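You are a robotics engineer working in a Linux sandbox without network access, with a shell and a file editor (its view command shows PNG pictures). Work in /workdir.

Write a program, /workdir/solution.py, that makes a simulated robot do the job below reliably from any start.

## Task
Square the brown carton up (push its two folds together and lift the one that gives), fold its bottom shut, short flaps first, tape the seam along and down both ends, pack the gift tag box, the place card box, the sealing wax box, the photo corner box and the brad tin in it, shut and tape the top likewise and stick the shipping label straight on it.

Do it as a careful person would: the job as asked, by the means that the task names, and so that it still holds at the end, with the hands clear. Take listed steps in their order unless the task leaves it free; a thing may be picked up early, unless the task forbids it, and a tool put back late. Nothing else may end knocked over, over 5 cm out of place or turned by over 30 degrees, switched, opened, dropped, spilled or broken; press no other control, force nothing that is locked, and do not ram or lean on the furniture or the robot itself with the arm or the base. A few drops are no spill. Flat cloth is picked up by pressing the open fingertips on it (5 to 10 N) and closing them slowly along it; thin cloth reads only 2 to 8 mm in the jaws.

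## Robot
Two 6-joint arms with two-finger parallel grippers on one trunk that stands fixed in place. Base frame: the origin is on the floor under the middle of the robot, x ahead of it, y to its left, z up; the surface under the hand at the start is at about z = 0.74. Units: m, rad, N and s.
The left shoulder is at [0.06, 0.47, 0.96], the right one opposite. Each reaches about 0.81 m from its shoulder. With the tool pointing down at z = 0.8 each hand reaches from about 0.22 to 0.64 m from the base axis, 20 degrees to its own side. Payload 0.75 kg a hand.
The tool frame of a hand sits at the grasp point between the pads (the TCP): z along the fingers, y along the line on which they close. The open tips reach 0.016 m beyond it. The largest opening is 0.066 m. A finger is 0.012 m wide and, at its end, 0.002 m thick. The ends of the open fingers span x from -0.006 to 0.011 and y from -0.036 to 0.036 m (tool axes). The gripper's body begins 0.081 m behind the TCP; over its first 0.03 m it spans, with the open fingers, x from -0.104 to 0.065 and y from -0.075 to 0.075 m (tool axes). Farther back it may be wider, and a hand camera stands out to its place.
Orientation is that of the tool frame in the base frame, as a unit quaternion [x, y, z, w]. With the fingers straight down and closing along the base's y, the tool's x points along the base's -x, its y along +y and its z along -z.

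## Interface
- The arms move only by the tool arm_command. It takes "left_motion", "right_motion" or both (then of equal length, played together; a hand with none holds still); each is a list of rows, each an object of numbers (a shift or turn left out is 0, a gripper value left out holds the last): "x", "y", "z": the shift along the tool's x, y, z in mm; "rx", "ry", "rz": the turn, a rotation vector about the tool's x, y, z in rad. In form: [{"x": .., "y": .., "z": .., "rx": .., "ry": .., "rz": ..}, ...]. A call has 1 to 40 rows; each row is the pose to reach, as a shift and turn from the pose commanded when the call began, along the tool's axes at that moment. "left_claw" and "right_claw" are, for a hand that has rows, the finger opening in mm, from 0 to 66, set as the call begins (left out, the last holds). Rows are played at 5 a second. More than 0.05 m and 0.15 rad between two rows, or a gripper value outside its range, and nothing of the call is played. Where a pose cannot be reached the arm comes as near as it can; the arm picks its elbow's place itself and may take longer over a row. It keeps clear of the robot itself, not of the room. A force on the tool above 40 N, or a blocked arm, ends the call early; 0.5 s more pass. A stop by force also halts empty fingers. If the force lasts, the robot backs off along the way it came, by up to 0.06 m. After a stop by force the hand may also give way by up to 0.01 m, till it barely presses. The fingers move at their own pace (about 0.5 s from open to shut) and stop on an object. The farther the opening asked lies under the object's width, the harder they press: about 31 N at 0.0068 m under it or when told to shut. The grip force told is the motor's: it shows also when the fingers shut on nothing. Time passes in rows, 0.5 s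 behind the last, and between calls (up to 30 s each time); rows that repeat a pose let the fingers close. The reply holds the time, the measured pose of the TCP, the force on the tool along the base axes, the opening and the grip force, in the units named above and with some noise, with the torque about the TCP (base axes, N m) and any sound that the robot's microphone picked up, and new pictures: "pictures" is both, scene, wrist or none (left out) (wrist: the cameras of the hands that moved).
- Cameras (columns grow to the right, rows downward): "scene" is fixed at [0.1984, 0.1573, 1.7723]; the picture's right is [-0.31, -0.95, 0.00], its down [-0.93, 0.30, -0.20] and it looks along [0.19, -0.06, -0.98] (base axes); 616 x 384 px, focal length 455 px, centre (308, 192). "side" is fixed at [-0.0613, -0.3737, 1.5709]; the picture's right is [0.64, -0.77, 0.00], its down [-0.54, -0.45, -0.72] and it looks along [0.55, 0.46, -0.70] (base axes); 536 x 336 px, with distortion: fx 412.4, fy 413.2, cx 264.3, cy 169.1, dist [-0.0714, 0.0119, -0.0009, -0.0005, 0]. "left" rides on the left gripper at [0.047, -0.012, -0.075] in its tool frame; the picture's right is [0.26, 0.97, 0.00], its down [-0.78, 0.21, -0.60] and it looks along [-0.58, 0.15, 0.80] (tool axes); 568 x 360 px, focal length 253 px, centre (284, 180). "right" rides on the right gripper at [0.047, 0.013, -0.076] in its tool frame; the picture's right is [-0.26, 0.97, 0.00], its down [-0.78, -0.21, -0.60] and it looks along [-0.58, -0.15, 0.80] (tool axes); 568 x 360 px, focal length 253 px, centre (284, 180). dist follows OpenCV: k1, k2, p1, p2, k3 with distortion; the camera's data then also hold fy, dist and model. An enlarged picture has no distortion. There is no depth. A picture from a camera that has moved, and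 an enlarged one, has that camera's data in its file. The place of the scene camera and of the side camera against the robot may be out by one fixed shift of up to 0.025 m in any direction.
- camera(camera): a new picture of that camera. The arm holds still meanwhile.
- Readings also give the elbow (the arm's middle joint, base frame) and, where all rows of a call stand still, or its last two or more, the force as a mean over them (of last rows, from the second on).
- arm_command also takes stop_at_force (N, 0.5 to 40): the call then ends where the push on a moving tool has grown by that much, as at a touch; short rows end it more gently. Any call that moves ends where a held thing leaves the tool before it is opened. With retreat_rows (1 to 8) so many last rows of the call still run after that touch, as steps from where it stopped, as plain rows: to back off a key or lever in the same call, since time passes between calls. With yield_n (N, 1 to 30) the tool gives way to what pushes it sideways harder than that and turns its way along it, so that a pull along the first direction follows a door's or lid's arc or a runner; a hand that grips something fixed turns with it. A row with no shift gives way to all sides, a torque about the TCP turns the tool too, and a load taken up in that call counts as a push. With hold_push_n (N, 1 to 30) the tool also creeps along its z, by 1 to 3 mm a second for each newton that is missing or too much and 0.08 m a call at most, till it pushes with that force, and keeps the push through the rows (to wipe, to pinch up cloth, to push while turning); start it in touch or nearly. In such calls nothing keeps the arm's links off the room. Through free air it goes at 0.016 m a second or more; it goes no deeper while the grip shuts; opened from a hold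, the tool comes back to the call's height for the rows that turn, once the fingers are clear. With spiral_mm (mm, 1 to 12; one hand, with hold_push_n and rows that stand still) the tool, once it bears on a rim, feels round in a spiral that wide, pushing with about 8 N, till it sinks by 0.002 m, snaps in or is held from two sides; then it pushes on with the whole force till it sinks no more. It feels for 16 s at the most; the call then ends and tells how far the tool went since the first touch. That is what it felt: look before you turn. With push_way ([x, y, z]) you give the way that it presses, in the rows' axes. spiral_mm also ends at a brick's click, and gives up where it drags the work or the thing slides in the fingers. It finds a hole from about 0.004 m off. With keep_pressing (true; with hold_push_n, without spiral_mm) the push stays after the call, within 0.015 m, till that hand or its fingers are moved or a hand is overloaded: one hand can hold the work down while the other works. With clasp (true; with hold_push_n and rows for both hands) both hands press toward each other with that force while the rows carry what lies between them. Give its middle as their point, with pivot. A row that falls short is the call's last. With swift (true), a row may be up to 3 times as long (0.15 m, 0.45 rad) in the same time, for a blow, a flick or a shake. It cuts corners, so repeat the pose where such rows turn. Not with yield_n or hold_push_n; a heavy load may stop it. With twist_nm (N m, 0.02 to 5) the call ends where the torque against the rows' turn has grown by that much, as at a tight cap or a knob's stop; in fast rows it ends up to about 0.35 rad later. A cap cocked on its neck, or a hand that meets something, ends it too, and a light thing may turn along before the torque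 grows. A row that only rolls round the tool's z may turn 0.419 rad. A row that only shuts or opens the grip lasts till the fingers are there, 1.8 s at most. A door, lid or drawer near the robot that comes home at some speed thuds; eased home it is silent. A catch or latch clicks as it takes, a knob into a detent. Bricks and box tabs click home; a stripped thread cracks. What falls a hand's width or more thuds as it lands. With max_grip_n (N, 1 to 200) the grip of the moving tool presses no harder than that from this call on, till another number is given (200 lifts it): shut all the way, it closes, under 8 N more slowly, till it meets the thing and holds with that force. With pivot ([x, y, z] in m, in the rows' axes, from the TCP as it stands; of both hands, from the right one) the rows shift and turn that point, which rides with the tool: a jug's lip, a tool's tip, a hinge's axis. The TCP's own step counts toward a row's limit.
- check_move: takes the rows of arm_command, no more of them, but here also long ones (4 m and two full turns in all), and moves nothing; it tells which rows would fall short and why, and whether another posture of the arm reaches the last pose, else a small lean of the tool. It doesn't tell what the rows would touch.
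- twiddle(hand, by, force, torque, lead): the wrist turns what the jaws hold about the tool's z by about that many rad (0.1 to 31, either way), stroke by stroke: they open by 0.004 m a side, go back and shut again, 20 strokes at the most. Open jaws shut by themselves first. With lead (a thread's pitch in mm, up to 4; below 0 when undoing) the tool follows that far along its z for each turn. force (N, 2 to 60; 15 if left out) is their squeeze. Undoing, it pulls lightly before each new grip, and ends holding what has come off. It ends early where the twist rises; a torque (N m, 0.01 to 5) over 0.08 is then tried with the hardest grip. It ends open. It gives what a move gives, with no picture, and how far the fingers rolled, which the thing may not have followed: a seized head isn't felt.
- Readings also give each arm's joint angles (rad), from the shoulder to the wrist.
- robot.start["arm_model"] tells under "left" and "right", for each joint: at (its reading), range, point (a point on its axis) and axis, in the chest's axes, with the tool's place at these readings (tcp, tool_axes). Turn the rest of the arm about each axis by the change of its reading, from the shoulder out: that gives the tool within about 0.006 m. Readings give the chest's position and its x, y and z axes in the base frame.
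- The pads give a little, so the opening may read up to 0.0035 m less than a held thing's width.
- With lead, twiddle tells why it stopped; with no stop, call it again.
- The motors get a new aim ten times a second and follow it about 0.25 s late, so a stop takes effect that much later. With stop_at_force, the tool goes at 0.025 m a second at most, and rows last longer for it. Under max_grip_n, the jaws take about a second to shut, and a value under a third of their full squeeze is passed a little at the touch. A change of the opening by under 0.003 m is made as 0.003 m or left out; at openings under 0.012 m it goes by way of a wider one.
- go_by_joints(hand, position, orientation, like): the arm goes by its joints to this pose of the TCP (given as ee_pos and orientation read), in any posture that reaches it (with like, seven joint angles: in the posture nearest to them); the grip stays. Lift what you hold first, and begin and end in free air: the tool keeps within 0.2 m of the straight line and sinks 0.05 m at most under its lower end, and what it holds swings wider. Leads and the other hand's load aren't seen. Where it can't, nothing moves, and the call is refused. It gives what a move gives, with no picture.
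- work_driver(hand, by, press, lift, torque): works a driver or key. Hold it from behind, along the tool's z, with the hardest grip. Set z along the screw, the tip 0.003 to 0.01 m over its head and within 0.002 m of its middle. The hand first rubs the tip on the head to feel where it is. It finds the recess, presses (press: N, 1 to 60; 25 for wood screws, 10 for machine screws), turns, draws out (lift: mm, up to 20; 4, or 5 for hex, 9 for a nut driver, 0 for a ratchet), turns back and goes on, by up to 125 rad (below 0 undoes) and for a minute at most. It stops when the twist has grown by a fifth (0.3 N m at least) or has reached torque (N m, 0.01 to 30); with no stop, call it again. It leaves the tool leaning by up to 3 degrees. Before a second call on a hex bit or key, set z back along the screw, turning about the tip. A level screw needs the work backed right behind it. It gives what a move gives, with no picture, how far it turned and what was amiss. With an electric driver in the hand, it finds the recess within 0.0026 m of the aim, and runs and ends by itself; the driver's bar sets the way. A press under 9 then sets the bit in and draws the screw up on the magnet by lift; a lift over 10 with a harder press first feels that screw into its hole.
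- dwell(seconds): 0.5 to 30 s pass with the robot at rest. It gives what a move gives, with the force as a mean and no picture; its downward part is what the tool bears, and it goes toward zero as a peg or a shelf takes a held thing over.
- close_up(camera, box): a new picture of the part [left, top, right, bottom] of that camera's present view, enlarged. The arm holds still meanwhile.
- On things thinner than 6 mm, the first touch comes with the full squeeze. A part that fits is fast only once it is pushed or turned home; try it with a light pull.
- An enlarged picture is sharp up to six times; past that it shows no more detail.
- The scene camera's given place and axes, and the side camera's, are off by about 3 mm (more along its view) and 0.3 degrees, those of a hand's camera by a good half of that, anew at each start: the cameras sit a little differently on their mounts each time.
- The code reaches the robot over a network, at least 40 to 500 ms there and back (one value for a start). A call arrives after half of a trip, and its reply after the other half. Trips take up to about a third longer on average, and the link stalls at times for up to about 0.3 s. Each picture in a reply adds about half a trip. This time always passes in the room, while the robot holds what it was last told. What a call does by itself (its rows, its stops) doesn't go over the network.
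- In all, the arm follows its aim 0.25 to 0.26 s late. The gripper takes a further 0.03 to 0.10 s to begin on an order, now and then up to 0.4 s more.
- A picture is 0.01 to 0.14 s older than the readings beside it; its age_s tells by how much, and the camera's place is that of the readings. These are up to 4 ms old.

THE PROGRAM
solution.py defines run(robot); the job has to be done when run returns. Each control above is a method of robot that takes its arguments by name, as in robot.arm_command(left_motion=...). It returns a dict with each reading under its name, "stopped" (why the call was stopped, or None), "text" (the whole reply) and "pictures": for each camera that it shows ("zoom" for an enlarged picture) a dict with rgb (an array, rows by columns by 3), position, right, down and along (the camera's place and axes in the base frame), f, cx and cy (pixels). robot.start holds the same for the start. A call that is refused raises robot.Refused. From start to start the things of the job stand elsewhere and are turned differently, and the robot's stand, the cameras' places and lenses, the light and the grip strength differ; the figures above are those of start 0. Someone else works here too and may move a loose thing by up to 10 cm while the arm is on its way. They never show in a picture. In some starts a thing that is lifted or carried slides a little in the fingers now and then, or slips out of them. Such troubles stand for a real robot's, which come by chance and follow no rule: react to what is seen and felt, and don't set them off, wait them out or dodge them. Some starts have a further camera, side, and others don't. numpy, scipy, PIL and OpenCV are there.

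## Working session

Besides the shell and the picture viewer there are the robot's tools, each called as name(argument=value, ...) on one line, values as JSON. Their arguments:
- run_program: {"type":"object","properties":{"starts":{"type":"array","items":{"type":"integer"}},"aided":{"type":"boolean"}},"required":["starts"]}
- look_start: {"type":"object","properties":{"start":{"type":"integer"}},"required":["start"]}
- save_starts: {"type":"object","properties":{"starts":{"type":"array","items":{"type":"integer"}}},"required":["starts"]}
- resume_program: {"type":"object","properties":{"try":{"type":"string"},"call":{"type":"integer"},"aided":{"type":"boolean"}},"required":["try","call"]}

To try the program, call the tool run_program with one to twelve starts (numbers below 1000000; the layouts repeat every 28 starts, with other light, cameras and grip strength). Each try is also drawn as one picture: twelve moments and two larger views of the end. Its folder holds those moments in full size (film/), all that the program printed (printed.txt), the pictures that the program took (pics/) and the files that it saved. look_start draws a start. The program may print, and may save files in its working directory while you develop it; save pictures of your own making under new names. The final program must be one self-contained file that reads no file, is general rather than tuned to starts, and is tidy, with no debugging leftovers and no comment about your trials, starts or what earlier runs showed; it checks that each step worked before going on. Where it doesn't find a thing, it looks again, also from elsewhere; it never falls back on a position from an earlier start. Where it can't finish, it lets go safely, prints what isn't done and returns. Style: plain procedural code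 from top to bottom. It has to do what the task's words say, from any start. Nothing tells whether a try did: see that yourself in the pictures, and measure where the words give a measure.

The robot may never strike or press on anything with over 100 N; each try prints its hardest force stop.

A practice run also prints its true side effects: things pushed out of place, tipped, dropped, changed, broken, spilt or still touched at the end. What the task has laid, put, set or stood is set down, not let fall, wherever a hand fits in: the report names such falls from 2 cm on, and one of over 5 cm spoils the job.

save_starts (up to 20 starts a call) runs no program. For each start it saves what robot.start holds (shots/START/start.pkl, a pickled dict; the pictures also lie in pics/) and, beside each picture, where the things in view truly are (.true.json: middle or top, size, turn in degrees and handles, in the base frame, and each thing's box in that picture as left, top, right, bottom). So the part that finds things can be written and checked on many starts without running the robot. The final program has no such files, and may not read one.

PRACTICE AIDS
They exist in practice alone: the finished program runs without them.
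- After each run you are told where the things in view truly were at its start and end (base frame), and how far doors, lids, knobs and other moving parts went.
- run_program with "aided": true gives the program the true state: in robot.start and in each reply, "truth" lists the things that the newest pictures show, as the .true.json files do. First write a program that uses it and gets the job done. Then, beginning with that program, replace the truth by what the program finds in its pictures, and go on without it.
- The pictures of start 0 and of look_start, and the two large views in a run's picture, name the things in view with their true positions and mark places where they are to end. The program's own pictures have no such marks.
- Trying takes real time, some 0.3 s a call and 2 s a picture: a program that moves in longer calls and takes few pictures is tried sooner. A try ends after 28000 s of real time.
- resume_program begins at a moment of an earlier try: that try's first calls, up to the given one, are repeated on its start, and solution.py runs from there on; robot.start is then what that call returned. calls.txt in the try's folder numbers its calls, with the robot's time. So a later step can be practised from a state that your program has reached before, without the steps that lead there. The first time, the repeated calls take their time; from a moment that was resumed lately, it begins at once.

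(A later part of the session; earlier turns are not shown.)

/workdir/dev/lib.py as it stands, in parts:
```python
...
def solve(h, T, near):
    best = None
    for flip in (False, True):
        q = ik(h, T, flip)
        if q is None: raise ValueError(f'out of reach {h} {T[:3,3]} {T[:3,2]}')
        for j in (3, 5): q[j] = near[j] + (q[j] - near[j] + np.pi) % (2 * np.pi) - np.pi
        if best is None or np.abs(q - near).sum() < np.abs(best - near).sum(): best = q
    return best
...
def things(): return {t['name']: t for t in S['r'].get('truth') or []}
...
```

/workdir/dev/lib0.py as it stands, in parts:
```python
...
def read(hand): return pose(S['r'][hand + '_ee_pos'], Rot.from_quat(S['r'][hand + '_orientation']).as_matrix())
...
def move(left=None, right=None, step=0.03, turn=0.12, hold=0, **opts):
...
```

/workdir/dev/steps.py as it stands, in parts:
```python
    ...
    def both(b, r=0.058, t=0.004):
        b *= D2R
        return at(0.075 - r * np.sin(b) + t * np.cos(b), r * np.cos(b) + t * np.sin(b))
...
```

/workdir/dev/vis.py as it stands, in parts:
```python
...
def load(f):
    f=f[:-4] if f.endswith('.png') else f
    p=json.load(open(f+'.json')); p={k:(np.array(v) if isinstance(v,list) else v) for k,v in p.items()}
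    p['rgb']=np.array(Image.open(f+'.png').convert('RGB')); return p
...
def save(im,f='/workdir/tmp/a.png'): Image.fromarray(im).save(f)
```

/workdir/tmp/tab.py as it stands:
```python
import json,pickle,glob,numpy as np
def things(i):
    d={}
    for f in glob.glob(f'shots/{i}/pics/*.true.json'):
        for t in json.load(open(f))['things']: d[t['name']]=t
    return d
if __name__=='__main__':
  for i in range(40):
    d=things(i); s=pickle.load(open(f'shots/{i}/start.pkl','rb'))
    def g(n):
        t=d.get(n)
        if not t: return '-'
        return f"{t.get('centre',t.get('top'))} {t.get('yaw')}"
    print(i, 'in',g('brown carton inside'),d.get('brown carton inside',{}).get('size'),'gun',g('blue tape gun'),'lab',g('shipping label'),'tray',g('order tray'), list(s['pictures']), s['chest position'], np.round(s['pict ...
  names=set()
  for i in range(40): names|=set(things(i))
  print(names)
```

View /workdir/tmp/a.png

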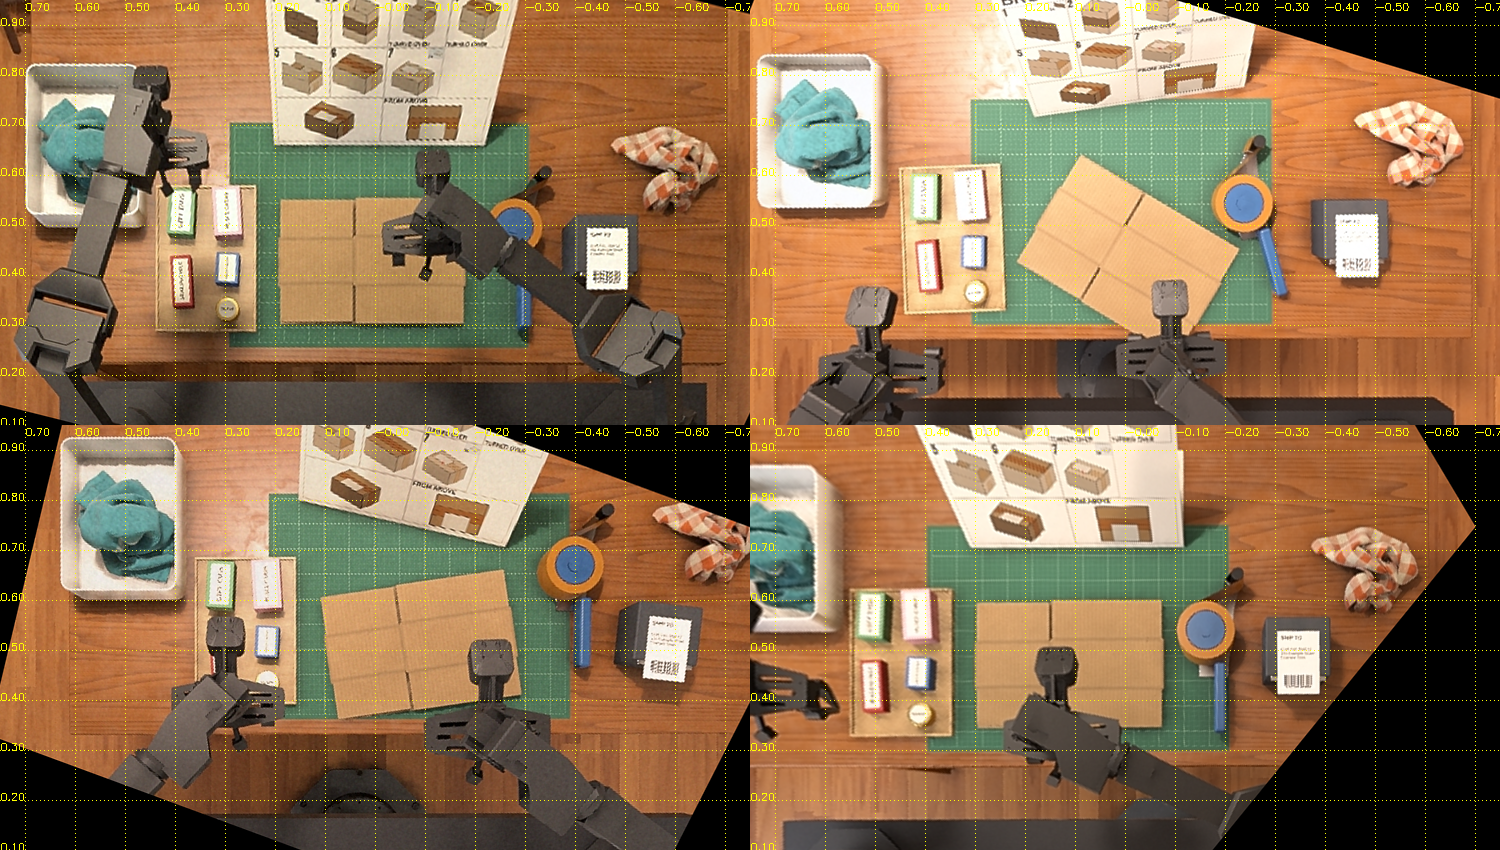

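```bash
mkdir -p /workdir/src && cd /workdir && cat > src/p1_core.py <<'E'
"""Square a carton up, tape its bottom, pack it, tape its top and label it, with two arms."""
import cv2
import numpy as np
from scipy import ndimage
from scipy.optimize import least_squares
from scipy.spatial.transform import Rotation


class Failed(Exception):
    """A step could not be done as planned."""


# ------------------------------------------------------------------ geometry

X, Y, Z = np.eye(3)
DEG = np.pi / 180
TABLE = 0.74


def unit(v):
    return np.asarray(v, float) / np.linalg.norm(v)


def rot(axis, angle):
    """The turn about a unit axis."""
    x, y, z = axis
    K = np.array([[0, -z, y], [z, 0, -x], [-y, x, 0]])
    return np.eye(3) + np.sin(angle) * K + (1 - np.cos(angle)) * K @ K


def turn_by(v):
    return Rotation.from_rotvec(v).as_matrix()


def turn_of(R):
    return Rotation.from_matrix(R).as_rotvec()


def frame(z, x):
    """Axes with this z, and with x as near as can be to the given one."""
    z = unit(z)
    x = unit(x - z * (z @ x))
    return np.c_[x, np.cross(z, x), z]


def pose(p, R=np.eye(3)):
    T = np.eye(4)
    T[:3, :3], T[:3, 3] = R, p
    return T


def inverse(T):
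    return pose(-T[:3, :3].T @ T[:3, 3], T[:3, :3].T)


def apply(T, points):
    return np.asarray(points, float) @ T[:3, :3].T + T[:3, 3]


def shifted(T, d):
    return pose(T[:3, 3] + d, T[:3, :3])


def between(A, B, t):
    return pose(A[:3, 3] + t * (B[:3, 3] - A[:3, 3]), A[:3, :3] @ turn_by(t * turn_of(A[:3, :3].T @ B[:3, :3])))


def gap(A, B):
    """Distance and angle between two poses."""
    return np.linalg.norm(B[:3, 3] - A[:3, 3]), np.arccos(np.clip((np.sum(A[:3, :3] * B[:3, :3]) - 1) / 2, -1, 1))


def heading(degrees):
    return np.array([np.cos(degrees * DEG), np.sin(degrees * DEG), 0])


def bearing(v):
    return np.arctan2(v[1], v[0]) / DEG


def wrap(value, period):
    return (value + period / 2) % period - period / 2


def placed(spot, z=0.0):
    """The frame of a thing that stands at spot = (x, y, turn in degrees)."""
    return pose([spot[0], spot[1], z], rot(Z, spot[2] * DEG))


def tool(azimuth, tilt, roll=0):
    """Tool axes: the fingers lean by tilt from straight down toward azimuth; with no roll they close level."""
    return rot(Z, azimuth * DEG) @ rot(Y, np.pi - tilt * DEG) @ rot(Z, roll * DEG)


def tip(p, R):
    """The tool pose that puts the fingertips at p."""
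    return pose(p - 0.016 * R[:, 2], R)


def corners(x, y, z):
    return np.array([[a, b, c] for a in x for b in y for c in z], float)


def shell(x, y, z, step=0.02):
    """Points all over the faces of a box."""
    grid = corners(*[np.linspace(a, b, int(np.ceil((b - a) / step)) + 1) for a, b in (x, y, z)])
    return grid[np.isin(grid[:, 0], x) | np.isin(grid[:, 1], y) | np.isin(grid[:, 2], z)]


# ------------------------------------------------------------------ kinematics

SIDE = {'left': 1, 'right': -1}
SHOULDER = {hand: np.array([0.06, 0.47 * side, 0.96]) for hand, side in SIDE.items()}
UPPER, FORE, HAND, UPRIGHT = 0.3058, 0.3, 0.1998, 1.3748
LIMITS = np.array([[-3.054, 3.054], [-1.815, 1.221], [0.035, 3.106], [-3.054, 3.054], [-1.832, 2.199], [-3.054, 3.054]])
FLANGE = rot(Y, np.pi / 2)


def links(hand, q):
    """A point on each joint's axis, the axes, and the tool's pose."""
    m, shoulder = -SIDE[hand], SHOULDER[hand]
    A = rot(Z, m * q[0])
    elbow = shoulder + A @ rot(Y, q[1] - UPRIGHT)[:, 0] * UPPER
    B = A @ rot(Y, q[1] + q[2] - np.pi / 2)
    wrist = elbow + B[:, 0] * FORE
    C = B @ rot(X, m * q[3]) @ rot(Y, q[4])
    R = C @ rot(X, m * q[5]) @ FLANGE
    points = np.array([shoulder, shoulder, elbow, wrist, wrist, wrist])
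    axes = np.array([m * Z, A[:, 1], A[:, 1], m * B[:, 0], C[:, 1], m * C[:, 0]])
    return points, axes, pose(wrist + R[:, 2] * HAND, R)


def forward(hand, q):
    return links(hand, q)[2]


def wrist_of(T):
    return T[:3, 3] - T[:3, 2] * HAND


def postures(hand, T):
    """Both sets of joint angles that give this pose; none where it is out of reach."""
    m = -SIDE[hand]
    d = wrist_of(T) - SHOULDER[hand]
    r = np.linalg.norm(d)
    if not 0.05 < r < UPPER + FORE - 0.001:
        return []
    yaw, rise = np.arctan2(d[1], d[0]), np.arcsin(d[2] / r)
    lift = UPRIGHT - rise - np.arccos((UPPER ** 2 + r * r - FORE ** 2) / (2 * UPPER * r))
    bend = np.pi / 2 - rise + np.arccos((FORE ** 2 + r * r - UPPER ** 2) / (2 * FORE * r)) - lift
    M = (rot(Z, yaw) @ rot(Y, lift + bend - np.pi / 2)).T @ T[:3, :3] @ FLANGE.T
    pitch = np.arccos(np.clip(M[0, 0], -1, 1))
    return [np.array([m * yaw, lift, bend, m * np.arctan2(s * M[1, 0], -s * M[2, 0]), s * pitch,
                      m * np.arctan2(s * M[0, 1], s * M[0, 2])]) for s in (1, -1)]


def nearest(hand, T, near):
    """The joint angles for this pose that follow on from near."""
    found = postures(hand, T)
    if not found:
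        raise Failed(f'the {hand} hand cannot reach {np.round(T[:3, 3], 2)}')
    for q in found:
        q[[3, 5]] = near[[3, 5]] + wrap(q - near, 2 * np.pi)[[3, 5]]
    return min(found, key=lambda q: np.abs(q - near).sum())


def slack(q):
    """How far the joints are from their ends."""
    return min((q - LIMITS[:, 0]).min(), (LIMITS[:, 1] - q).min())


def hand_points(hand, opening):
    """Points on the outside of a hand, in its tool frame: rail, two cameras, motor, wrist and fingers."""
    y = -0.012 * SIDE[hand]
    parts = [shell((-0.022, 0.022), (-0.075, 0.075), (-0.1, -0.072), 0.03),
             shell((0.036, 0.062), (y - 0.018, y + 0.018), (-0.09, -0.066), 0.04),
             shell((-0.098, -0.065), (-0.022, 0.022), (-0.135, -0.098), 0.04),
             shell((-0.122, -0.098), (-0.022, 0.022), (-0.135, -0.115), 0.05),
             shell((-0.07, 0.036), (-0.03, 0.03), (-0.15, -0.113), 0.04),
             shell((-0.035, 0.035), (-0.035, 0.035), (-0.235, -0.15), 0.04)]
    for z in (0.0, -0.015, -0.03, -0.046, -0.06):
        t = min(1, (0.016 - z) / 0.062)
        outer = opening / 2 + 0.002 + 0.023 * t
        parts.append(corners((-0.004 - 0.023 * t, 0.008 + 0.019 * t), (-outer, outer), (z,)))
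    return np.vstack(parts)
E
cat > tmp/c3.py <<'E'
import sys; sys.path.insert(0,'/workdir/src')
from p1_core import *
np.set_printoptions(precision=2,suppress=True,linewidth=200)
CAM={'left': pose([0.047, -0.012, -0.075], frame([-0.58, 0.15, 0.80], np.array([0.26, 0.97, 0]))), 'right': pose([0.047, 0.013, -0.076], frame([-0.58, -0.15, 0.80], np.array([-0.26, 0.97, 0])))}
rng=np.random.default_rng(0)
g=corners(np.arange(0.26,0.70,0.01),np.arange(-0.29,0.3,0.01),(0.74,))
x,y=g[:,0],g[:,1]
g=g[~(((x>0.28)&(x<0.57)&(y>-0.19)&(y<0.21))|((x>0.28)&(x<0.59)&(y>0.23))|((x>0.28)&(x<0.62)&(y<-0.19))|((x>0.63)&(abs(y)<0.23)))]
shifts=[(0,0),(0.1,-0.1),(0.05,0.1),(0,0.05),(0.1,0.05)]
def info(h,q,sh):
    P,A,T=links(h,q); C=T@CAM[h]; G=g+[sh[0],sh[1],0]; p=apply(inverse(C),G); u=p[:,:2]/np.maximum(p[:,2:],1e-3)*253
    ok=(p[:,2]>0.05)&(abs(u[:,0])<280)&(abs(u[:,1])<176)&~((u[:,1]>-30)&(abs(u[:,0])>40)&(u[:,1]>abs(u[:,0])*0.0))&(np.linalg.norm(p,axis=1)<0.5)&((C[2,3]-0.74)/np.linalg.norm(p,axis=1)>0.42)
    G=G[ok]; p=p[ok]
    if len(G)<120: return np.zeros((9,9)),len(G)
    J=[]
    V=[np.cross(a,G-o) for o,a in zip(P,A)]+[np.tile(X,(len(G),1)),np.tile(Y,(len(G),1)),np.cross(Z,G-[0.45,0,0])]
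    for v in V:
        d=v@C[:3,:3]; J.append(((d[:,:2]-p[:,:2]/p[:,2:]*d[:,2:])/p[:,2:]*253).ravel())
    J=np.array(J).T; Jc=[]
    for v in [np.tile(e,(len(G),1)) for e in np.eye(3)]+[np.cross(e,G-C[:3,3]) for e in np.eye(3)]:
        d=v@C[:3,:3]; Jc.append(((d[:,:2]-p[:,:2]/p[:,2:]*d[:,2:])/p[:,2:]*253).ravel())
    Jc=np.array(Jc).T; M=np.linalg.lstsq(Jc,J,rcond=None)[0]
    cov=np.linalg.inv(Jc.T@Jc)*9+np.diag([0.0007**2]*3+[0.002**2]*3)
    return M.T@np.linalg.inv(cov)@M,len(G)
task=[tip(np.array(p),tool(*o)) for p,o in (([0.42,-0.15,0.75],(90,32,90)),([0.42,-0.05,0.85],(90,85,0)),([0.42,-0.05,0.9],(0,10,0)),([0.42,-0.28,0.75],(0,0,90)),([0.5,-0.15,1.0],(50,90,0)),([0.38,-0.45,0.82],(65,70,-90)),([0.4,-0.05,0.95],(75,48,0)))]
Js=[]
for T in task:
    for q in postures('right',T)[:1]:
        P,A,T=links('right',q); Js.append(np.r_[np.array([np.cross(a,T[:3,3]-o) for o,a in zip(P,A)]).T,A.T*0.1])
Js=np.vstack(Js)
C=[]
while len(C)<700:
    q=np.round(rng.uniform([0.2,-0.6,0.6,-2.2,-1.4,-2.4],[1.3,0.7,2.2,2.2,2.0,2.4]),1)
    T=forward('right',q); pts=apply(T,hand_points('right',0.066))
    if pts[:,2].min()<0.86 or pts[:,0].max()>0.56 or pts[:,0].min()<0.15 or abs(q[4])<0.5 or np.linalg.norm(wrist_of(T)-SHOULDER['right'])>0.55: continue
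    if (T@CAM['right'])[2,2]>-0.45: continue
    I=[[info(h,q,s) for s in shifts] for h in SIDE]
    if min(n for a in I for _,n in a)<120: continue
    C.append((q,np.array([[i for i,_ in a] for a in I]),min(n for a in I for _,n in a)))
def cost(sel):
    I=sum(C[i][1] for i in sel); c=[]
    for s in range(len(shifts)):
        F=np.diag([1/0.04**2]*12+[1,1,1/0.005**2])
        for k in range(2):
            ix=list(range(6*k,6*k+6))+[12,13,14]; F[np.ix_(ix,ix)]+=I[k,s]
        K=np.linalg.inv(F); c+=[np.trace(Js@K[6*k:6*k+6,6*k:6*k+6]@Js.T)/7 for k in range(2)]
    return np.sqrt(np.mean(c))*1000
for n in (5,6,8):
    sel=list(rng.choice(len(C),n))
    for it in range(2):
        for k in range(n): sel[k]=min(range(len(C)),key=lambda i:cost(sel[:k]+[i]+sel[k+1:]) - 0.0001*min(C[i][2],300))
    print(n,cost(sel))
    for i in sel: T=forward('right',C[i][0]); print('  ',C[i][0],C[i][2],T[:3,3],(T@CAM['right'])[:3,2])
E
time python3 tmp/c3.py
```

```text
5 1.0450628152519807
   [ 1.2  0.6  1.4 -0.8  1.3 -1.2] 193 [ 0.36 -0.07  0.9 ] [ 0.2   0.1  -0.98]
   [ 0.2  0.4  1.9 -1.9 -0.9 -2.3] 177 [ 0.48 -0.23  0.89] [ 0.04  0.27 -0.96]
   [ 1.2  0.6  1.4 -0.8  1.3 -1.2] 193 [ 0.36 -0.07  0.9 ] [ 0.2   0.1  -0.98]
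   [0.2 0.3 2.1 2.  0.8 1.4] 197 [ 0.51 -0.25  0.95] [-0.02  0.81 -0.58]
   [ 1.2  0.7  1.3  2.  -0.9  1.3] 275 [0.41 0.04 0.92] [ 0.34 -0.02 -0.94]
6 0.9446440480031493
   [ 1.2  0.6  1.4 -0.8  1.3 -1.2] 193 [ 0.36 -0.07  0.9 ] [ 0.2   0.1  -0.98]
   [0.2 0.3 2.1 2.  0.8 1.4] 197 [ 0.51 -0.25  0.95] [-0.02  0.81 -0.58]
   [ 0.2  0.4  1.9 -1.9 -0.9 -2.3] 177 [ 0.48 -0.23  0.89] [ 0.04  0.27 -0.96]
   [ 1.2  0.6  1.4 -0.8  1.3 -1.2] 193 [ 0.36 -0.07  0.9 ] [ 0.2   0.1  -0.98]
   [ 0.2  0.4  1.9 -1.9 -0.9 -2.3] 177 [ 0.48 -0.23  0.89] [ 0.04  0.27 -0.96]
   [ 1.2  0.7  1.3  2.  -0.9  1.3] 275 [0.41 0.04 0.92] [ 0.34 -0.02 -0.94]
8 0.8153930880965594
   [ 1.2  0.6  1.4 -0.8  1.3 -1.2] 193 [ 0.36 -0.07  0.9 ] [ 0.2   0.1  -0.98]
   [0.2 0.3 2.1 2.  0.8 1.4] 197 [ 0.51 -0.25  0.95] [-0.02  0.81 -0.58]
   [ 1.2  0.7  1.3  2.  -0.9  1.3] 275 [0.41 0.04 0.92] [ 0.34 -0.02 -0.94]
   [ 0.2  0.4  1.9 -1.9 -0.9 -2.3] 177 [ 0.48 -0.23  0.89] [ 0.04  0.27 -0.96]
   [ 1.2  0.6  1.4 -0.8  1.3 -1.2] 193 [ 0.36 -0.07  0.9 ] [ 0.2   0.1  -0.98]
   [ 0.2  0.4  1.9 -1.9 -0.9 -2.3] 177 [ 0.48 -0.23  0.89] [ 0.04  0.27 -0.96]
   [0.2 0.3 2.1 2.  0.8 1.4] 197 [ 0.51 -0.25  0.95] [-0.02  0.81 -0.58]
   [ 1.2  0.6  1.4 -0.8  1.3 -1.2] 193 [ 0.36 -0.07  0.9 ] [ 0.2   0.1  -0.98]
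real	1m53.373s
user	1m53.001s
sys	0m0.102s
```

```bash
cd /workdir && cat > src/p2_motion.py <<'E'


# ------------------------------------------------------------------ the arms

STATE = {}      # the robot, its newest readings and the scene camera
ARM = {}        # for each hand: calibration, aim, command and what it bears
BLOCKS = {}     # for each thing, the boxes that the hands keep clear of

HOME = np.array([-0.85, -0.3, 2.0, 0.0, 1.25, 0.0])
STIFFNESS = np.array([110, 106, 150, 30, 60, 20.])
# A joint's lag in degrees: constant, per N m of weight, friction, and friction per N m.
LAG = np.array([[0.05, 0, 0.15, 0], [0.2, 0.1, 0.5, 0.068], [0.15, 0.025, 0.4, 0.016],
                [0, 0.2, 0.2, 0], [0, 0.2, 0.22, 0], [0, 0, 0.25, 0]])
LAG_SPREAD = np.array([[0.1, 0, 0.05, 0], [0.2, 0.06, 0.1, 0.015], [0.2, 0.04, 0.1, 0.01],
                       [0.15, 0.2, 0.08, 0], [0.15, 0.2, 0.08, 0], [0.2, 0, 0.1, 0]])
FINGERTIP = np.array([0, 0, 0.016])
NO_FORCE = (FINGERTIP, np.zeros(3))


def call(control, **arguments):
    reply = getattr(STATE['robot'], control)(**arguments)
    STATE['readings'].update(reply)
    return reply


def joints(hand):
    return np.delete(STATE['readings'][hand + '_joint angles'], 2)


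def width(hand):
    return STATE['readings'][hand + '_width']


def actual(hand):
    """Where the tool truly is: the joint readings, put right by the calibration."""
    return forward(hand, joints(hand) + ARM[hand]['offset'])


def aim(hand):
    return forward(hand, ARM[hand]['q'])


def begin(robot):
    STATE.update(robot=robot, readings=dict(robot.start))
    for hand in SIDE:
        q = joints(hand)
        ARM[hand] = dict(offset=np.zeros(6), q=q, way=np.zeros(6), bias=np.zeros(6), lag=LAG.copy(), seen=[],
                         command=forward(hand, q), load=NO_FORCE, push=NO_FORCE, held=np.zeros((0, 3)), opening=0.066)
    BLOCKS['table'] = [((0.9, 0, 0), 0.8, 2.0, TABLE)]
    BLOCKS['trunk'] = [((-0.2, 0, 0), 0.37, 0.62, 0.833)] + [((*s[:2], 0), 0.075, 0.075, 1.0) for s in SHOULDER.values()]


def clearance(points, skip=()):
    """The least distance of the points from the known things. A box is (spot, half length, half width, top)."""
    least = 1.0
    for name, boxes in BLOCKS.items():
        for spot, a, b, top in [] if name in skip else boxes:
            p = (points - [spot[0], spot[1], top]) @ rot(Z, spot[2] * DEG)
            d = np.c_[np.abs(p[:, 0]) - a, np.abs(p[:, 1]) - b, p[:, 2]]
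            least = min(least, (np.linalg.norm(np.maximum(d, 0), axis=1) + np.minimum(d.max(1), 0)).min())
    return least


def room(hand, poses, opening=None, skip=()):
    """The least clearance of a hand, with what it holds, over these poses."""
    points = np.vstack([hand_points(hand, ARM[hand]['opening'] if opening is None else opening), ARM[hand]['held']])
    return clearance(np.vstack([apply(T, points) for T in poses]), skip)


def torques(hand, q):
    """The joint torques from the arm's own weight, and those from what the hand bears and pushes."""
    points, axes, T = links(hand, q)

    def of(p, force):
        return np.einsum('ij,ij->i', np.cross(p - points, force), axes)

    own = (of(points[0] + 0.7 * (points[2] - points[0]), -7.8 * Z) * [1, 1, 0, 0, 0, 0]
           + of((points[2] + points[3]) / 2, -10.9 * Z) * [1, 1, 1, 0, 0, 0] + of(apply(T, [-0.013, 0, -0.115]), -11 * Z))
    return own, sum(of(apply(T, p), -force) for p, force in (ARM[hand]['load'], ARM[hand]['push']))


def lag_terms(hand):
    arm = ARM[hand]
    own, outer = torques(hand, arm['q'])
    return np.c_[np.ones(6), own, -arm['way'], -arm['way'] * np.abs(own + outer)], outer / STIFFNESS


def command_for(hand, q):
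    """Take q as the new aim and give the joint angles to ask for, allowing for sag, friction and pushing."""
    arm = ARM[hand]
    arm['way'] = np.clip(arm['way'] + (q - arm['q']) / (0.25 * DEG), -1, 1)
    arm['q'] = q
    terms, give = lag_terms(hand)
    return q - arm['offset'] - (terms * arm['lag']).sum(1) * DEG - give + arm['bias']


def learn_lag(hand, before, asked):
    """Refit the lag of the joints that have just made a free move."""
    arm = ARM[hand]
    if arm['push'][1].any():
        return
    q = joints(hand)
    terms, give = lag_terms(hand)
    error = (q - asked - give) / DEG
    usable = (np.abs(q - before) > 0.7 * DEG) & (np.abs(arm['way']) > 0.99) & (np.abs(error - (terms * arm['lag']).sum(1)) < 1.5)
    usable[[3, 5]] &= abs(q[4]) > 0.3
    arm['seen'] = arm['seen'][-99:] + [(terms * usable[:, None], error * usable)]
    weight = 4 * 0.97 ** np.arange(len(arm['seen']))[::-1]
    for j in range(6):
        A = np.array([t[j] for t, _ in arm['seen']])
        left = (np.array([e[j] for _, e in arm['seen']]) - A @ LAG[j]) * weight
        A = A * LAG_SPREAD[j] * weight[:, None]
        arm['lag'][j] = LAG[j] + LAG_SPREAD[j] * np.linalg.solve(A.T @ A + np.eye(4), A.T @ left)


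def push(hand, force, at=FINGERTIP):
    """From the next move on, the hand presses with this force at this point of the tool."""
    ARM[hand]['push'] = (np.asarray(at, float), np.asarray(force, float))


def hop(hand, q):
    """Go to these joint angles in one move by the joints."""
    arm = ARM[hand]
    kept, before = dict(arm), joints(hand)
    arm['bias'] = np.zeros(6)
    asked = np.clip(command_for(hand, q), LIMITS[:, 0] + 0.01, LIMITS[:, 1] - 0.01)
    T = forward(hand, asked)
    try:
        reply = call('go_by_joints', hand=hand, position=T[:3, 3].tolist(), like=np.insert(asked, 2, 0).tolist(),
                     orientation=Rotation.from_matrix(T[:3, :3]).as_quat().tolist())
    except STATE['robot'].Refused:
        arm.update(kept)
        if np.abs(q - arm['q']).max() < 0.3:
            raise Failed(f'the {hand} arm found no way') from None
        hop(hand, (arm['q'] + q) / 2)
        return hop(hand, q)
    arm['command'] = T
    if reply['stopped']:
        halted(hand)
        if 'held thing' not in reply['stopped']:
            raise Failed(reply['stopped'])
        return hop(hand, q)
    learn_lag(hand, before, asked)


def halted(hand):
    """After a stop, the aim is where the arm has come to."""
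    q = joints(hand)
    ARM[hand].update(q=q + ARM[hand]['offset'], way=np.zeros(6), command=forward(hand, q))


def travel(hand, goal, skip=()):
    """Go to these joint angles through free air, raising the arm on the way as far as it needs."""
    start = ARM[hand]['q']
    ways = []
    for lift in (0, 0.15, 0.3, 0.5, 0.7):
        up = np.array([0, lift, 0, 0, 0, 0])
        stops = [start, start - up, goal - up, goal] if lift else [start, goal]
        path = np.vstack([np.linspace(a, b, int(np.abs(b - a).max() / 0.08) + 2) for a, b in zip(stops, stops[1:])])
        free = room(hand, [forward(hand, q) for q in path], skip=skip)
        ways.append((free - 0.01 * lift, stops))
        if free > min(0.04, room(hand, [aim(hand), forward(hand, goal)], skip=skip) - 0.004):
            break
    stops = max(ways, key=lambda way: way[0])[1]
    for a, b in zip(stops, stops[1:]):
        for q in np.linspace(a, b, int(np.abs(b - a).max() / 1.8) + 2)[1:]:
            hop(hand, q)


def play(paths, hold=0, **options):
    """Follow joint paths of equal length by rows, with one hand or both."""
    paths = {hand: list(path) + [path[-1]] * hold for hand, path in paths.items()}
    before = {hand: joints(hand) for hand in paths}
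    rows = {hand: [ARM[hand]['command']] for hand in paths}
    count = len(next(iter(paths.values())))
    for i in range(count):
        asked = {hand: command_for(hand, path[i]) for hand, path in paths.items()}
        ends = {hand: forward(hand, q) for hand, q in asked.items()}
        n = 1 + int(max(np.max(np.divide(gap(rows[hand][-1], T), (0.048, 0.145))) for hand, T in ends.items()))
        for hand, T in ends.items():
            rows[hand] += [between(rows[hand][-1], T, (k + 1) / n) for k in range(n)]
    for first in range(1, len(next(iter(rows.values()))), 40):
        motions = {}
        for hand in paths:
            steps = [inverse(ARM[hand]['command']) @ T for T in rows[hand][first:first + 40]]
            motions[hand + '_motion'] = [dict(zip(('x', 'y', 'z', 'rx', 'ry', 'rz'),
                                                  np.r_[1000 * D[:3, 3], turn_of(D[:3, :3])].tolist())) for D in steps]
        reply = call('arm_command', **motions, **options)
        for hand in paths:
            ARM[hand]['command'] = rows[hand][first:first + 40][-1]
        STATE['sounds'] = STATE.get('sounds', '') + ' '.join(s for s in reply['text'].split('\n') if s.startswith('heard'))
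        if reply['stopped'] or 'short by' in reply['text']:
            return carry_on(paths, reply['stopped'], options)
    for hand in paths:
        learn_lag(hand, before[hand], asked[hand])


def carry_on(paths, stopped, options):
    """After a call has ended early: give up if a hand met something, else take up the paths again."""
    for hand in paths:
        halted(hand)
    if stopped and 'held thing' not in stopped:
        for hand in paths:
            push(hand, np.zeros(3))
            hop(hand, ARM[hand]['q'])
        raise Failed(stopped)
    apart = sum(np.array([np.add(*gap(aim(hand), forward(hand, q))) for q in path]) for hand, path in paths.items())
    nearest_row = min(int(np.argmin(apart)) + 1, len(apart) - 1)
    for hand, path in paths.items():
        hop(hand, path[nearest_row])
    if nearest_row + 1 < len(apart):
        play({hand: path[nearest_row + 1:] for hand, path in paths.items()}, **options)


def trace(starts, ways, step=0.03, turn=0.1):
    """Joint paths, in time with each other, along straight lines through the poses of each hand."""
    count = max(len(way) for way in ways.values())
    ways = {hand: [forward(hand, starts[hand])] + list(way) + [way[-1]] * (count - len(way)) for hand, way in ways.items()}
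    paths = {hand: [starts[hand]] for hand in ways}
    for i in range(count):
        n = 1 + int(max(np.max(np.divide(gap(way[i], way[i + 1]), (step, turn))) for way in ways.values()) - 1e-3)
        for hand, way in ways.items():
            for k in range(n):
                paths[hand].append(nearest(hand, between(way[i], way[i + 1], (k + 1) / n), paths[hand][-1]))
    return {hand: np.array(path[1:]) for hand, path in paths.items()}


def go(step=0.03, turn=0.1, hold=0, **ways):
    """Move the named hands along straight lines to a pose, or through a list of poses."""
    ways = {hand: [way] if isinstance(way, np.ndarray) else way for hand, way in ways.items()}
    paths = trace({hand: ARM[hand]['q'] for hand in ways}, ways, step, turn)
    for hand, path in paths.items():
        if min(slack(q - ARM[hand]['offset']) for q in path) < 0:
            raise Failed(f'a joint of the {hand} arm would come to its end')
    play(paths, hold)


def together(stations):
    """Turn a list of {hand: pose} into {hand: list of poses}."""
    return {hand: [station[hand] for station in stations] for hand in stations[0]}


def ease(hand, way):
    """The best posture to begin this way in, and how well the arm gets through it: below 0, it doesn't."""
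    best = (-1.0, None)
    for start in postures(hand, way[0]):
        try:
            path = trace({hand: start}, {hand: way}, 0.06, 0.25)[hand]
        except Failed:
            break
        reach = max(np.linalg.norm(wrist_of(T) - SHOULDER[hand]) for T in way)
        score = min(min(slack(q - ARM[hand]['offset']) for q in path) - 0.04, np.abs(path[:, 4]).min() - 0.15,
                    6 * (0.598 - reach), 0.25) - 0.003 * np.abs(start - ARM[hand]['q']).max()
        best = max(best, (score, start), key=lambda option: option[0])
    return best


def approach(hand, way, opening=None, skip=()):
    """Travel to the first of these poses, in a posture from which the others can be reached."""
    start = ease(hand, way)[1]
    if start is None:
        raise Failed(f'the {hand} hand cannot reach {np.round(way[0][:3, 3], 2)}')
    travel(hand, start, skip)
    if opening is not None:
        jaws(**{hand: opening})


def settle(*hands):
    """Take out what is left between aim and actual place."""
    for _ in range(3):
        off = [hand for hand in hands if gap(actual(hand), aim(hand))[0] > 0.0015]
        if not off:
            return
        for hand in off:
            arm = ARM[hand]
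            error = arm['q'] - joints(hand) - arm['offset']
            error = np.clip(error, -DEG, DEG) * (np.abs(error) > 0.1 * DEG)
            arm['bias'] = arm['bias'] + error
            arm['way'] = np.where(error != 0, np.sign(error), arm['way'])
        play({hand: [ARM[hand]['q']] for hand in off})


def jaws(**openings):
    """Set the named hands' openings, in m."""
    for hand, opening in openings.items():
        ARM[hand]['opening'] = opening
    play({hand: [ARM[hand]['q']] for hand in openings}, 2, **{hand + '_claw': 1000 * w for hand, w in openings.items()})


def park(*hands):
    for hand in hands or SIDE:
        if np.abs(ARM[hand]['q'] - HOME).max() > 0.01:
            travel(hand, HOME)
E
cat > tmp/collect.py <<'E'
import sys, pickle; sys.path.insert(0, '/workdir/src')
exec(open('/workdir/src/p1_core.py').read() + open('/workdir/src/p2_motion.py').read())
VIEWS = [[0.2, 0.3, 2.1, 2.0, 0.8, 1.4], [0.6, 0.2, 1.6, 0.0, 1.45, -0.5], [1.2, 0.6, 1.4, -0.8, 1.3, -1.2], [1.0, 0.3, 1.45, 0.4, 1.4, 0.9], [1.2, 0.7, 1.3, 2.0, -0.9, 1.3], [0.7, 0.45, 1.7, 0.0, -0.0, 0.0], [0.2, 0.4, 1.9, -1.9, -0.9, -2.3]]
def project(pic, p):
    d = np.asarray(p, float) - pic['position']; z = d @ pic['along']
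    return np.stack([pic['cx'] + pic['f'] * (d @ pic['right']) / z, pic['cy'] + pic['f'] * (d @ pic['down']) / z], -1)
def run(robot):
    begin(robot); BLOCKS['unknown'] = [((0.9, 0, 0), 0.8, 2, 0.82), ((0.95, 0, 0), 0.3, 0.4, 1.05)]
    park(); log = {}; truth = {}
    def tr(r):
        for t in r.get('truth') or []: truth[t['name']] = t
    r = call('camera', camera='scene'); tr(r); pic = log['scene'] = r['pictures']['scene']
    g = truth['order tray']['centre']
    def zoom(x, y, z):
        u = project(pic, corners(x, y, z)); lo = np.maximum(u.min(0), 0); hi = np.minimum(u.max(0), [616, 384])
        r = call('close_up', camera='scene', box=[int(v) for v in (*lo, *hi)]); tr(r); return r['pictures']['zoom']
    dx, dy = g[0] - 0.435, g[1] - 0.345
    log['mat'] = zoom((0.25 + dx, 0.7 + dx), (-0.3 + dy, 0.3 + dy), (0.74,))
    log['gun'] = zoom((0.27 + dx, 0.63 + dx), (-0.55 + dy, -0.17 + dy), (0.74, 0.8))
    log['tray'] = zoom((0.27 + dx, 0.6 + dx), (0.22 + dy, 0.47 + dy), (0.74, 0.78))
    log['views'] = []
    for hand in SIDE:
        for q in VIEWS:
            if q[4] == 0: continue
            travel(hand, np.array(q)); r = call('camera', camera=hand)
            log['views'].append((hand, joints(hand), r['pictures'][hand]))
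        park(hand)
    log['truth'] = truth; log['lag'] = {h: ARM[h]['lag'] for h in SIDE}
    pickle.dump(log, open('data.pkl', 'wb'))
E
cp tmp/collect.py solution.py; cat > tmp/c4.py <<'E'
exec(open('/workdir/tmp/collect.py').read())
for q in [HOME]+VIEWS:
    T=forward('right',np.array(q)); p=apply(T,hand_points('right',.066)); print(np.round(T[:3,3],2),np.round(p.min(0),2),np.round(p.max(0),2))
E
python3 tmp/c4.py
```

```text
[ 0.26 -0.7   1.03] [ 0.18 -0.79  1.03] [ 0.34 -0.62  1.27]
[ 0.51 -0.25  0.95] [ 0.34 -0.46  0.88] [ 0.54 -0.22  1.07]
[ 0.38 -0.25  0.98] [ 0.31 -0.3   0.97] [ 0.47 -0.12  1.21]
[ 0.36 -0.07  0.9 ] [ 0.18 -0.12  0.9 ] [0.39 0.04 1.1 ]
[ 0.23 -0.06  0.99] [ 0.2  -0.15  0.98] [0.39 0.   1.23]
[0.41 0.04 0.92] [ 0.19 -0.06  0.88] [0.43 0.1  1.08]
[ 0.52 -0.08  0.93] [ 0.33 -0.25  0.91] [ 0.55 -0.05  1.11]
[ 0.48 -0.23  0.89] [ 0.39 -0.44  0.86] [ 0.54 -0.23  1.07]
```

run_program(starts=[8,19], aided=true)

```text
start 8: the program crashed; ended at 6 s after 4 calls; force stops 0; side effects: none; picture: runs/088_start8/film.png
truly, at the start (base frame, m): brown carton middle [0.48, 0.19, 0.742], turned -90.0 degrees; gift tag box middle [0.57, 0.49, 0.759], turned -93.0 degrees; brown carton inside top [0.438, 0.19, 0.818], turned -90.0 degrees; place card box middle [0.57, 0.4, 0.76], turned -87.0 degrees; sealing wax box middle [0.435, 0.49, 0.757], turned -87.0 degrees; photo corner box middle [0.46, 0.4, 0.758], turned -93.0 degrees; brad tin middle [0.38, 0.4, 0.756], turned -90.0 degrees; shipping label middle [0.464, -0.325, 0.815], turned -90.0 degrees; brown carton back bottom flap middle [0.394, 0.04, 0.751], turned to 0.0 degrees (shut 90.0, open 0.0); brown carton back wall middle [0.48, 0.04, 0.751], turned to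 178.0 degrees (shut 90.0, open 0.0); brown carton front bottom flap middle [0.394, 0.19, 0.742], turned to 0.0 degrees (shut 90.0, open 0.0); order tray middle [0.485, 0.445, 0.745], turned -90.0 degrees; brown carton left bottom flap middle [0.398, 0.225, 0.748], turned to 0.0 degrees (shut 90.0, open 0.0); brown carton left wall middle [0.48, 0.225, 0.748], turned to 2.0 degrees (shut 90.0, open 0.0); brown carton back top flap middle [0.567, 0.04, 0.751], turned to 0.0 degrees (shut 90.0, open 0.0); blue tape gun middle [0.496, -0.164, 0.769], turned 0.0 degrees
truly, at the end (base frame, m): brown carton middle [0.48, 0.19, 0.742], turned -90.0 degrees; gift tag box middle [0.57, 0.49, 0.759], turned -93.0 degrees; brown carton inside top [0.438, 0.19, 0.818], turned -90.0 degrees; place card box middle [0.57, 0.4, 0.76], turned -87.0 degrees; sealing wax box middle [0.435, 0.49, 0.757], turned -87.0 degrees; photo corner box middle [0.46, 0.4, 0.758], turned -93.0 degrees; brad tin middle [0.38, 0.4, 0.756], turned -90.0 degrees; shipping label middle [0.464, -0.325, 0.815], turned -90.0 degrees
truly, parts that move: brown carton back bottom flap turns from 90 (shut) to 0 (open) degrees: 0 at the start, 0 to 0 on the way, 0 at the end; brown carton back wall turns from 90 (shut) to 0 (open) degrees: 178 at the start, 178 to 178 on the way, 178 at the end; brown carton front bottom flap turns from 90 (shut) to 0 (open) degrees: 0 at the start, 0 to 0 on the way, 0 at the end; brown carton left bottom flap turns from 90 (shut) to 0 (open) degrees: 0 at the start, 0 to 0 on the way, 0 at the end; brown carton left wall turns from 90 (shut) to 0 (open) degrees: 2 at the start, 2 to 2 on the way, 2 at the end; brown carton back top flap turns from 90 (shut) to 0 (open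) degrees: 0 at the start, 0 to 0 on the way, 0 at the end; brown carton front top flap turns from 90 (shut) to 0 (open) degrees: 0 at the start, 0 to 0 on the way, 0 at the end
Traceback (most recent call last):
  File "solution.py", line 13, in run
    g = truth['order tray']['centre']
        ~~~~~^^^^^^^^^^^^^^
KeyError: 'order tray'

start 19: the program crashed; ended at 6 s after 3 calls; force stops 0; side effects: none; picture: runs/088_start19/film.png
truly, at the start (base frame, m): brown carton middle [0.495, -0.027, 0.742], turned -82.0 degrees; gift tag box middle [0.62, 0.29, 0.759], turned -93.0 degrees; brown carton inside top [0.453, -0.033, 0.818], turned -82.0 degrees; place card box middle [0.62, 0.2, 0.76], turned -87.0 degrees; sealing wax box middle [0.485, 0.29, 0.757], turned -87.0 degrees; photo corner box middle [0.51, 0.2, 0.758], turned -93.0 degrees; brad tin middle [0.43, 0.2, 0.756], turned -90.0 degrees; shipping label middle [0.486, -0.547, 0.815], turned -97.0 degrees; order tray middle [0.535, 0.245, 0.745], turned -90.0 degrees; brown carton back bottom flap middle [0.43, -0.187, 0.751], turned to 0.0 degrees (shut 90.0, open 0.0); brown carton left bottom flap middle [0.408, -0.004, 0.748], turned to 0.0 degrees (shut 90.0, open 0.0); brown carton front bottom flap middle [0.409, -0.039, 0.742], turned to 0.0 degrees (shut 90.0, open 0.0); brown carton left wall middle [0.49, 0.008, 0.748], turned to 2.0 degrees (shut 90.0, open 0.0); brown carton back wall middle [0.516, -0.175, 0.751], turned to 178.0 degrees (shut 90.0, open 0.0); brown carton left top flap middle [0.571, 0.02, 0.748], turned to 0.0 degrees (shut 90.0, open 0.0); brown carton front top flap middle [0.58, -0.015, 0.742], turned to 0.0 degrees (shut 90.0, open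 0.0)
truly, at the end (base frame, m): brown carton middle [0.495, -0.027, 0.742], turned -82.0 degrees; gift tag box middle [0.62, 0.29, 0.759], turned -93.0 degrees; brown carton inside top [0.453, -0.033, 0.818], turned -82.0 degrees; place card box middle [0.62, 0.2, 0.76], turned -87.0 degrees; sealing wax box middle [0.485, 0.29, 0.757], turned -87.0 degrees; photo corner box middle [0.51, 0.2, 0.758], turned -93.0 degrees; brad tin middle [0.43, 0.2, 0.756], turned -90.0 degrees; shipping label middle [0.486, -0.547, 0.815], turned -97.0 degrees; label feeder middle [0.512, -0.55, 0.777], turned -97.0 degrees
truly, parts that move: brown carton back bottom flap turns from 90 (shut) to 0 (open) degrees: 0 at the start, 0 to 0 on the way, 0 at the end; brown carton left bottom flap turns from 90 (shut) to 0 (open) degrees: 0 at the start, 0 to 0 on the way, 0 at the end; brown carton front bottom flap turns from 90 (shut) to 0 (open) degrees: 0 at the start, 0 to 0 on the way, 0 at the end; brown carton left wall turns from 90 (shut) to 0 (open) degrees: 2 at the start, 2 to 2 on the way, 2 at the end; brown carton back wall turns from 90 (shut) to 0 (open) degrees: 178 at the start, 178 to 178 on the way, 178 at the end; brown carton left top flap turns from 90 (shut) to 0 (open) degrees: 0 at the start, 0 to 0 on the way, 0 at the end; brown carton front top flap turns from 90 (shut) to 0 (open) degrees: 0 at the start, 0 to 0 on the way, 0 at the end; brown carton back top flap turns from 90 (shut) to 0 (open) degrees: 0 at the start, 0 to 0 on the way, 0 at the end
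Traceback (most recent call last):
  File "solution.py", line 13, in run
    g = truth['order tray']['centre']
        ~~~~~^^^^^^^^^^^^^^
KeyError: 'order tray'
```

```bash
cd /workdir && cat > tmp/c5.py <<'E'
import sys; sys.path.insert(0,'/workdir/dev'); sys.path.insert(0,'/workdir/tmp')
from vis import *
from tab import things
rows={}
for i in range(40):
    s=pickle.load(open(f'shots/{i}/start.pkl','rb')); p=s['pictures']['scene']; d=things(i)
    im=p['rgb'].astype(float)+2
    g=d.get('gift tag box',{}).get('centre'); 
    if not g or 'brown carton inside' not in d: continue
    t=d.get('order tray',{}).get('centre')
    if not t: continue
    dx=round((t[0]-0.435)/0.05)*0.05; dy=round((t[1]-0.345)/0.05)*0.05
    def col(x,y,z=0.74,lo=40):
        P=np.stack(np.meshgrid(np.linspace(*x,20),np.linspace(*y,20),[z]),-1).reshape(-1,3); u=project(p,P).round().astype(int)
        ok=(u[:,0]>=0)&(u[:,0]<616)&(u[:,1]>=0)&(u[:,1]<384); c=im[u[ok,1],u[ok,0]]; c=c[(c.max(1)-c.min(1))>0.15*c.max(1)] if lo else c
        if len(c)<20: return [np.nan]*3
        return np.median(np.c_[np.log(c[:,0]/c[:,1]),np.log(c[:,2]/c[:,1]),c[:,1]],0)
    c=d['brown carton inside']['top']
    r={'mat':col((0.6+dx,0.64+dx),(-0.2+dy,0.25+dy)),'card':col((c[0]-0.02,c[0]+0.08),(c[1]-0.1,c[1]+0.05)),'wood':col((0.62+dx,0.8+dx),(-0.42+dy,-0.33+dy)),'wood2':col((0.62+dx,0.8+dx),(0.33+dy,0.42+dy)),'tray':col((t[0]-0.13,t[0]+0.13),(t[1]-0.008,t[1]+0.008)),'sheet':col((0.85+dx,0.9+dx),(-0.1+dy,0.1+dy),lo=0)}
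    for k,v in r.items(): rows.setdefault(k,[]).append(v)
for k,v in rows.items():
    v=np.array(v); print(k,'min',np.round(np.nanmin(v,0),2),'med',np.round(np.nanmedian(v,0),2),'max',np.round(np.nanmax(v,0),2)); w=(v-np.array(rows['mat']))[:,:2]; print('     rel mat',np.round(np.nanpercentile(w,[0,10,50,90,100],axis=0).T,2).tolist())
ims=[pickle.load(open(f'shots/{i}/start.pkl','rb'))['pictures']['scene']['rgb'][::2,::2] for i in range(20)]
save(np.vstack([np.hstack(ims[k:k+5]) for k in range(0,20,5)]))
E
python3 tmp/c5.py
```

```text
mat min [ -0.42  -0.35 101.  ] med [ -0.35  -0.27 135.  ] max [  0.24  -0.15 176.  ]
     rel mat [[0.0, 0.0, 0.0, 0.0, 0.0], [0.0, 0.0, 0.0, 0.0, 0.0]]
card min [ 0.15 -0.46 85.  ] med [  0.27  -0.38 153.  ] max [  0.36  -0.15 196.  ]
     rel mat [[0.01, 0.59, 0.62, 0.64, 0.66], [-0.15, -0.14, -0.13, -0.09, 0.13]]
wood min [ 0.46 -0.74 76.  ] med [  0.52  -0.61 102.5 ] max [  0.64  -0.46 142.  ]
     rel mat [[0.3, 0.83, 0.87, 0.89, 0.92], [-0.39, -0.38, -0.35, -0.28, -0.22]]
wood2 min [ 0.19 -0.53 86.  ] med [  0.39  -0.35 135.5 ] max [  0.53  -0.22 192.5 ]
     rel mat [[-0.06, 0.63, 0.72, 0.82, 0.89], [-0.28, -0.23, -0.08, -0.01, 0.07]]
tray min [  0.15  -0.43 121.  ] med [  0.25  -0.33 166.  ] max [  0.32  -0.22 216.  ]
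     rel mat [[0.02, 0.51, 0.59, 0.63, 0.68], [-0.15, -0.11, -0.07, -0.01, 0.01]]
sheet min [ -0.02  -0.28 146.  ] med [  0.06  -0.09 226.5 ] max [  0.23  -0.   256.  ]
     rel mat [[-0.23, 0.36, 0.42, 0.47, 0.48], [0.05, 0.12, 0.17, 0.21, 0.29]]
```

View /workdir/tmp/a.png

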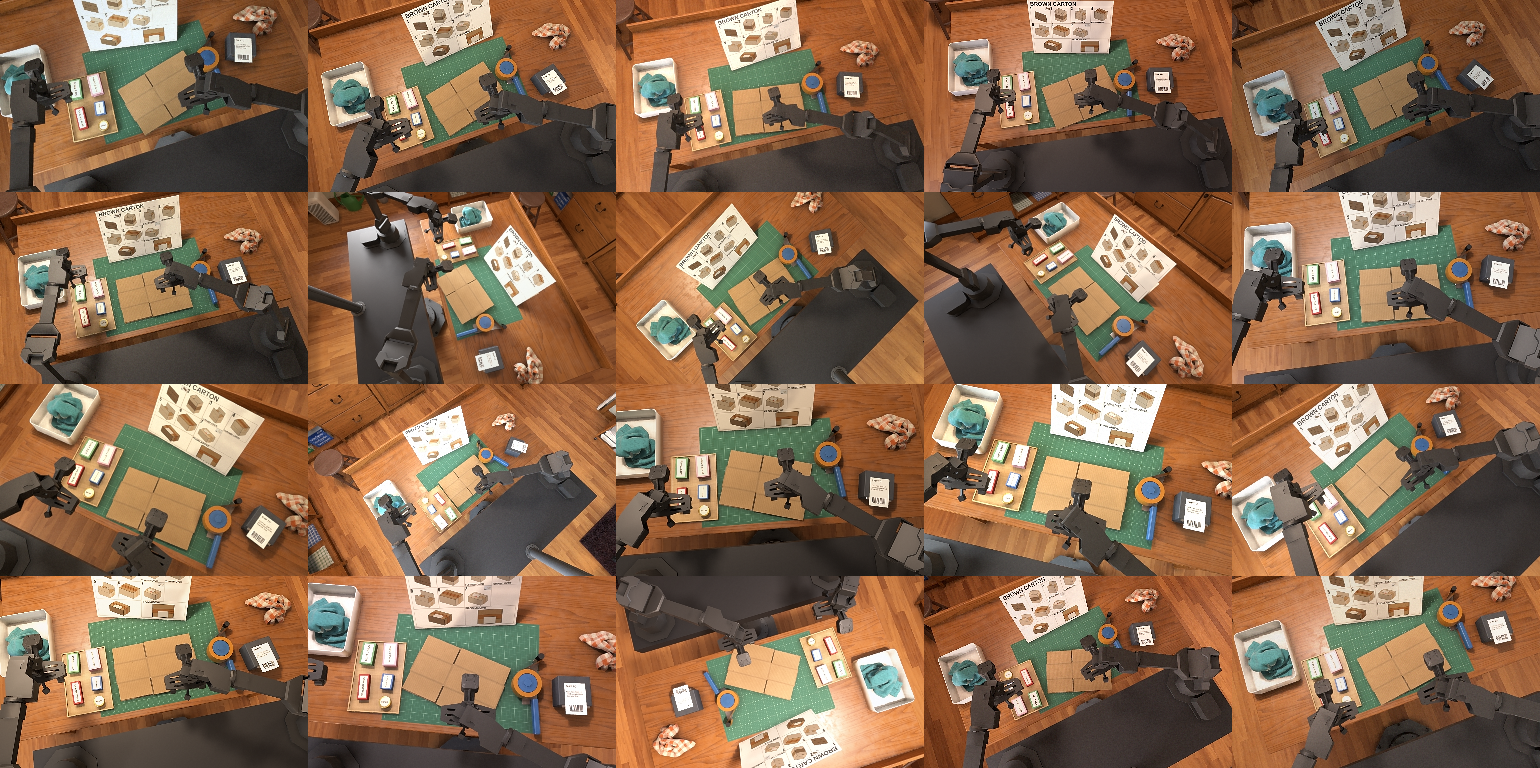

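```bash
cd /workdir && python3 - <<'E'
s=open('tmp/collect.py').read()
s=s.replace("    g = truth['order tray']['centre']\n","""    xs, ys = np.arange(0, 1.1, 0.005), np.arange(-0.7, 0.7, 0.005)
    u = project(pic, corners(xs, ys, (0.74,))).reshape(len(xs), len(ys), 2).astype(np.float32)
    c = cv2.remap(pic['rgb'], u[..., 0], u[..., 1], cv2.INTER_LINEAR).astype(float)
    m = ndimage.uniform_filter(((c[..., 1] > 1.15 * c[..., 0]) & (c[..., 1] > 1.1 * c[..., 2])).astype(float), (90, 120)); i, j = np.unravel_index(m.argmax(), m.shape)
    log['matc'] = xs[i], ys[j]
""").replace("dx, dy = g[0] - 0.435, g[1] - 0.345","dx, dy = xs[i] - 0.475, ys[j]")
open('tmp/collect.py','w').write(s)
E
cp tmp/collect.py solution.py
```

```text
(no output)
```

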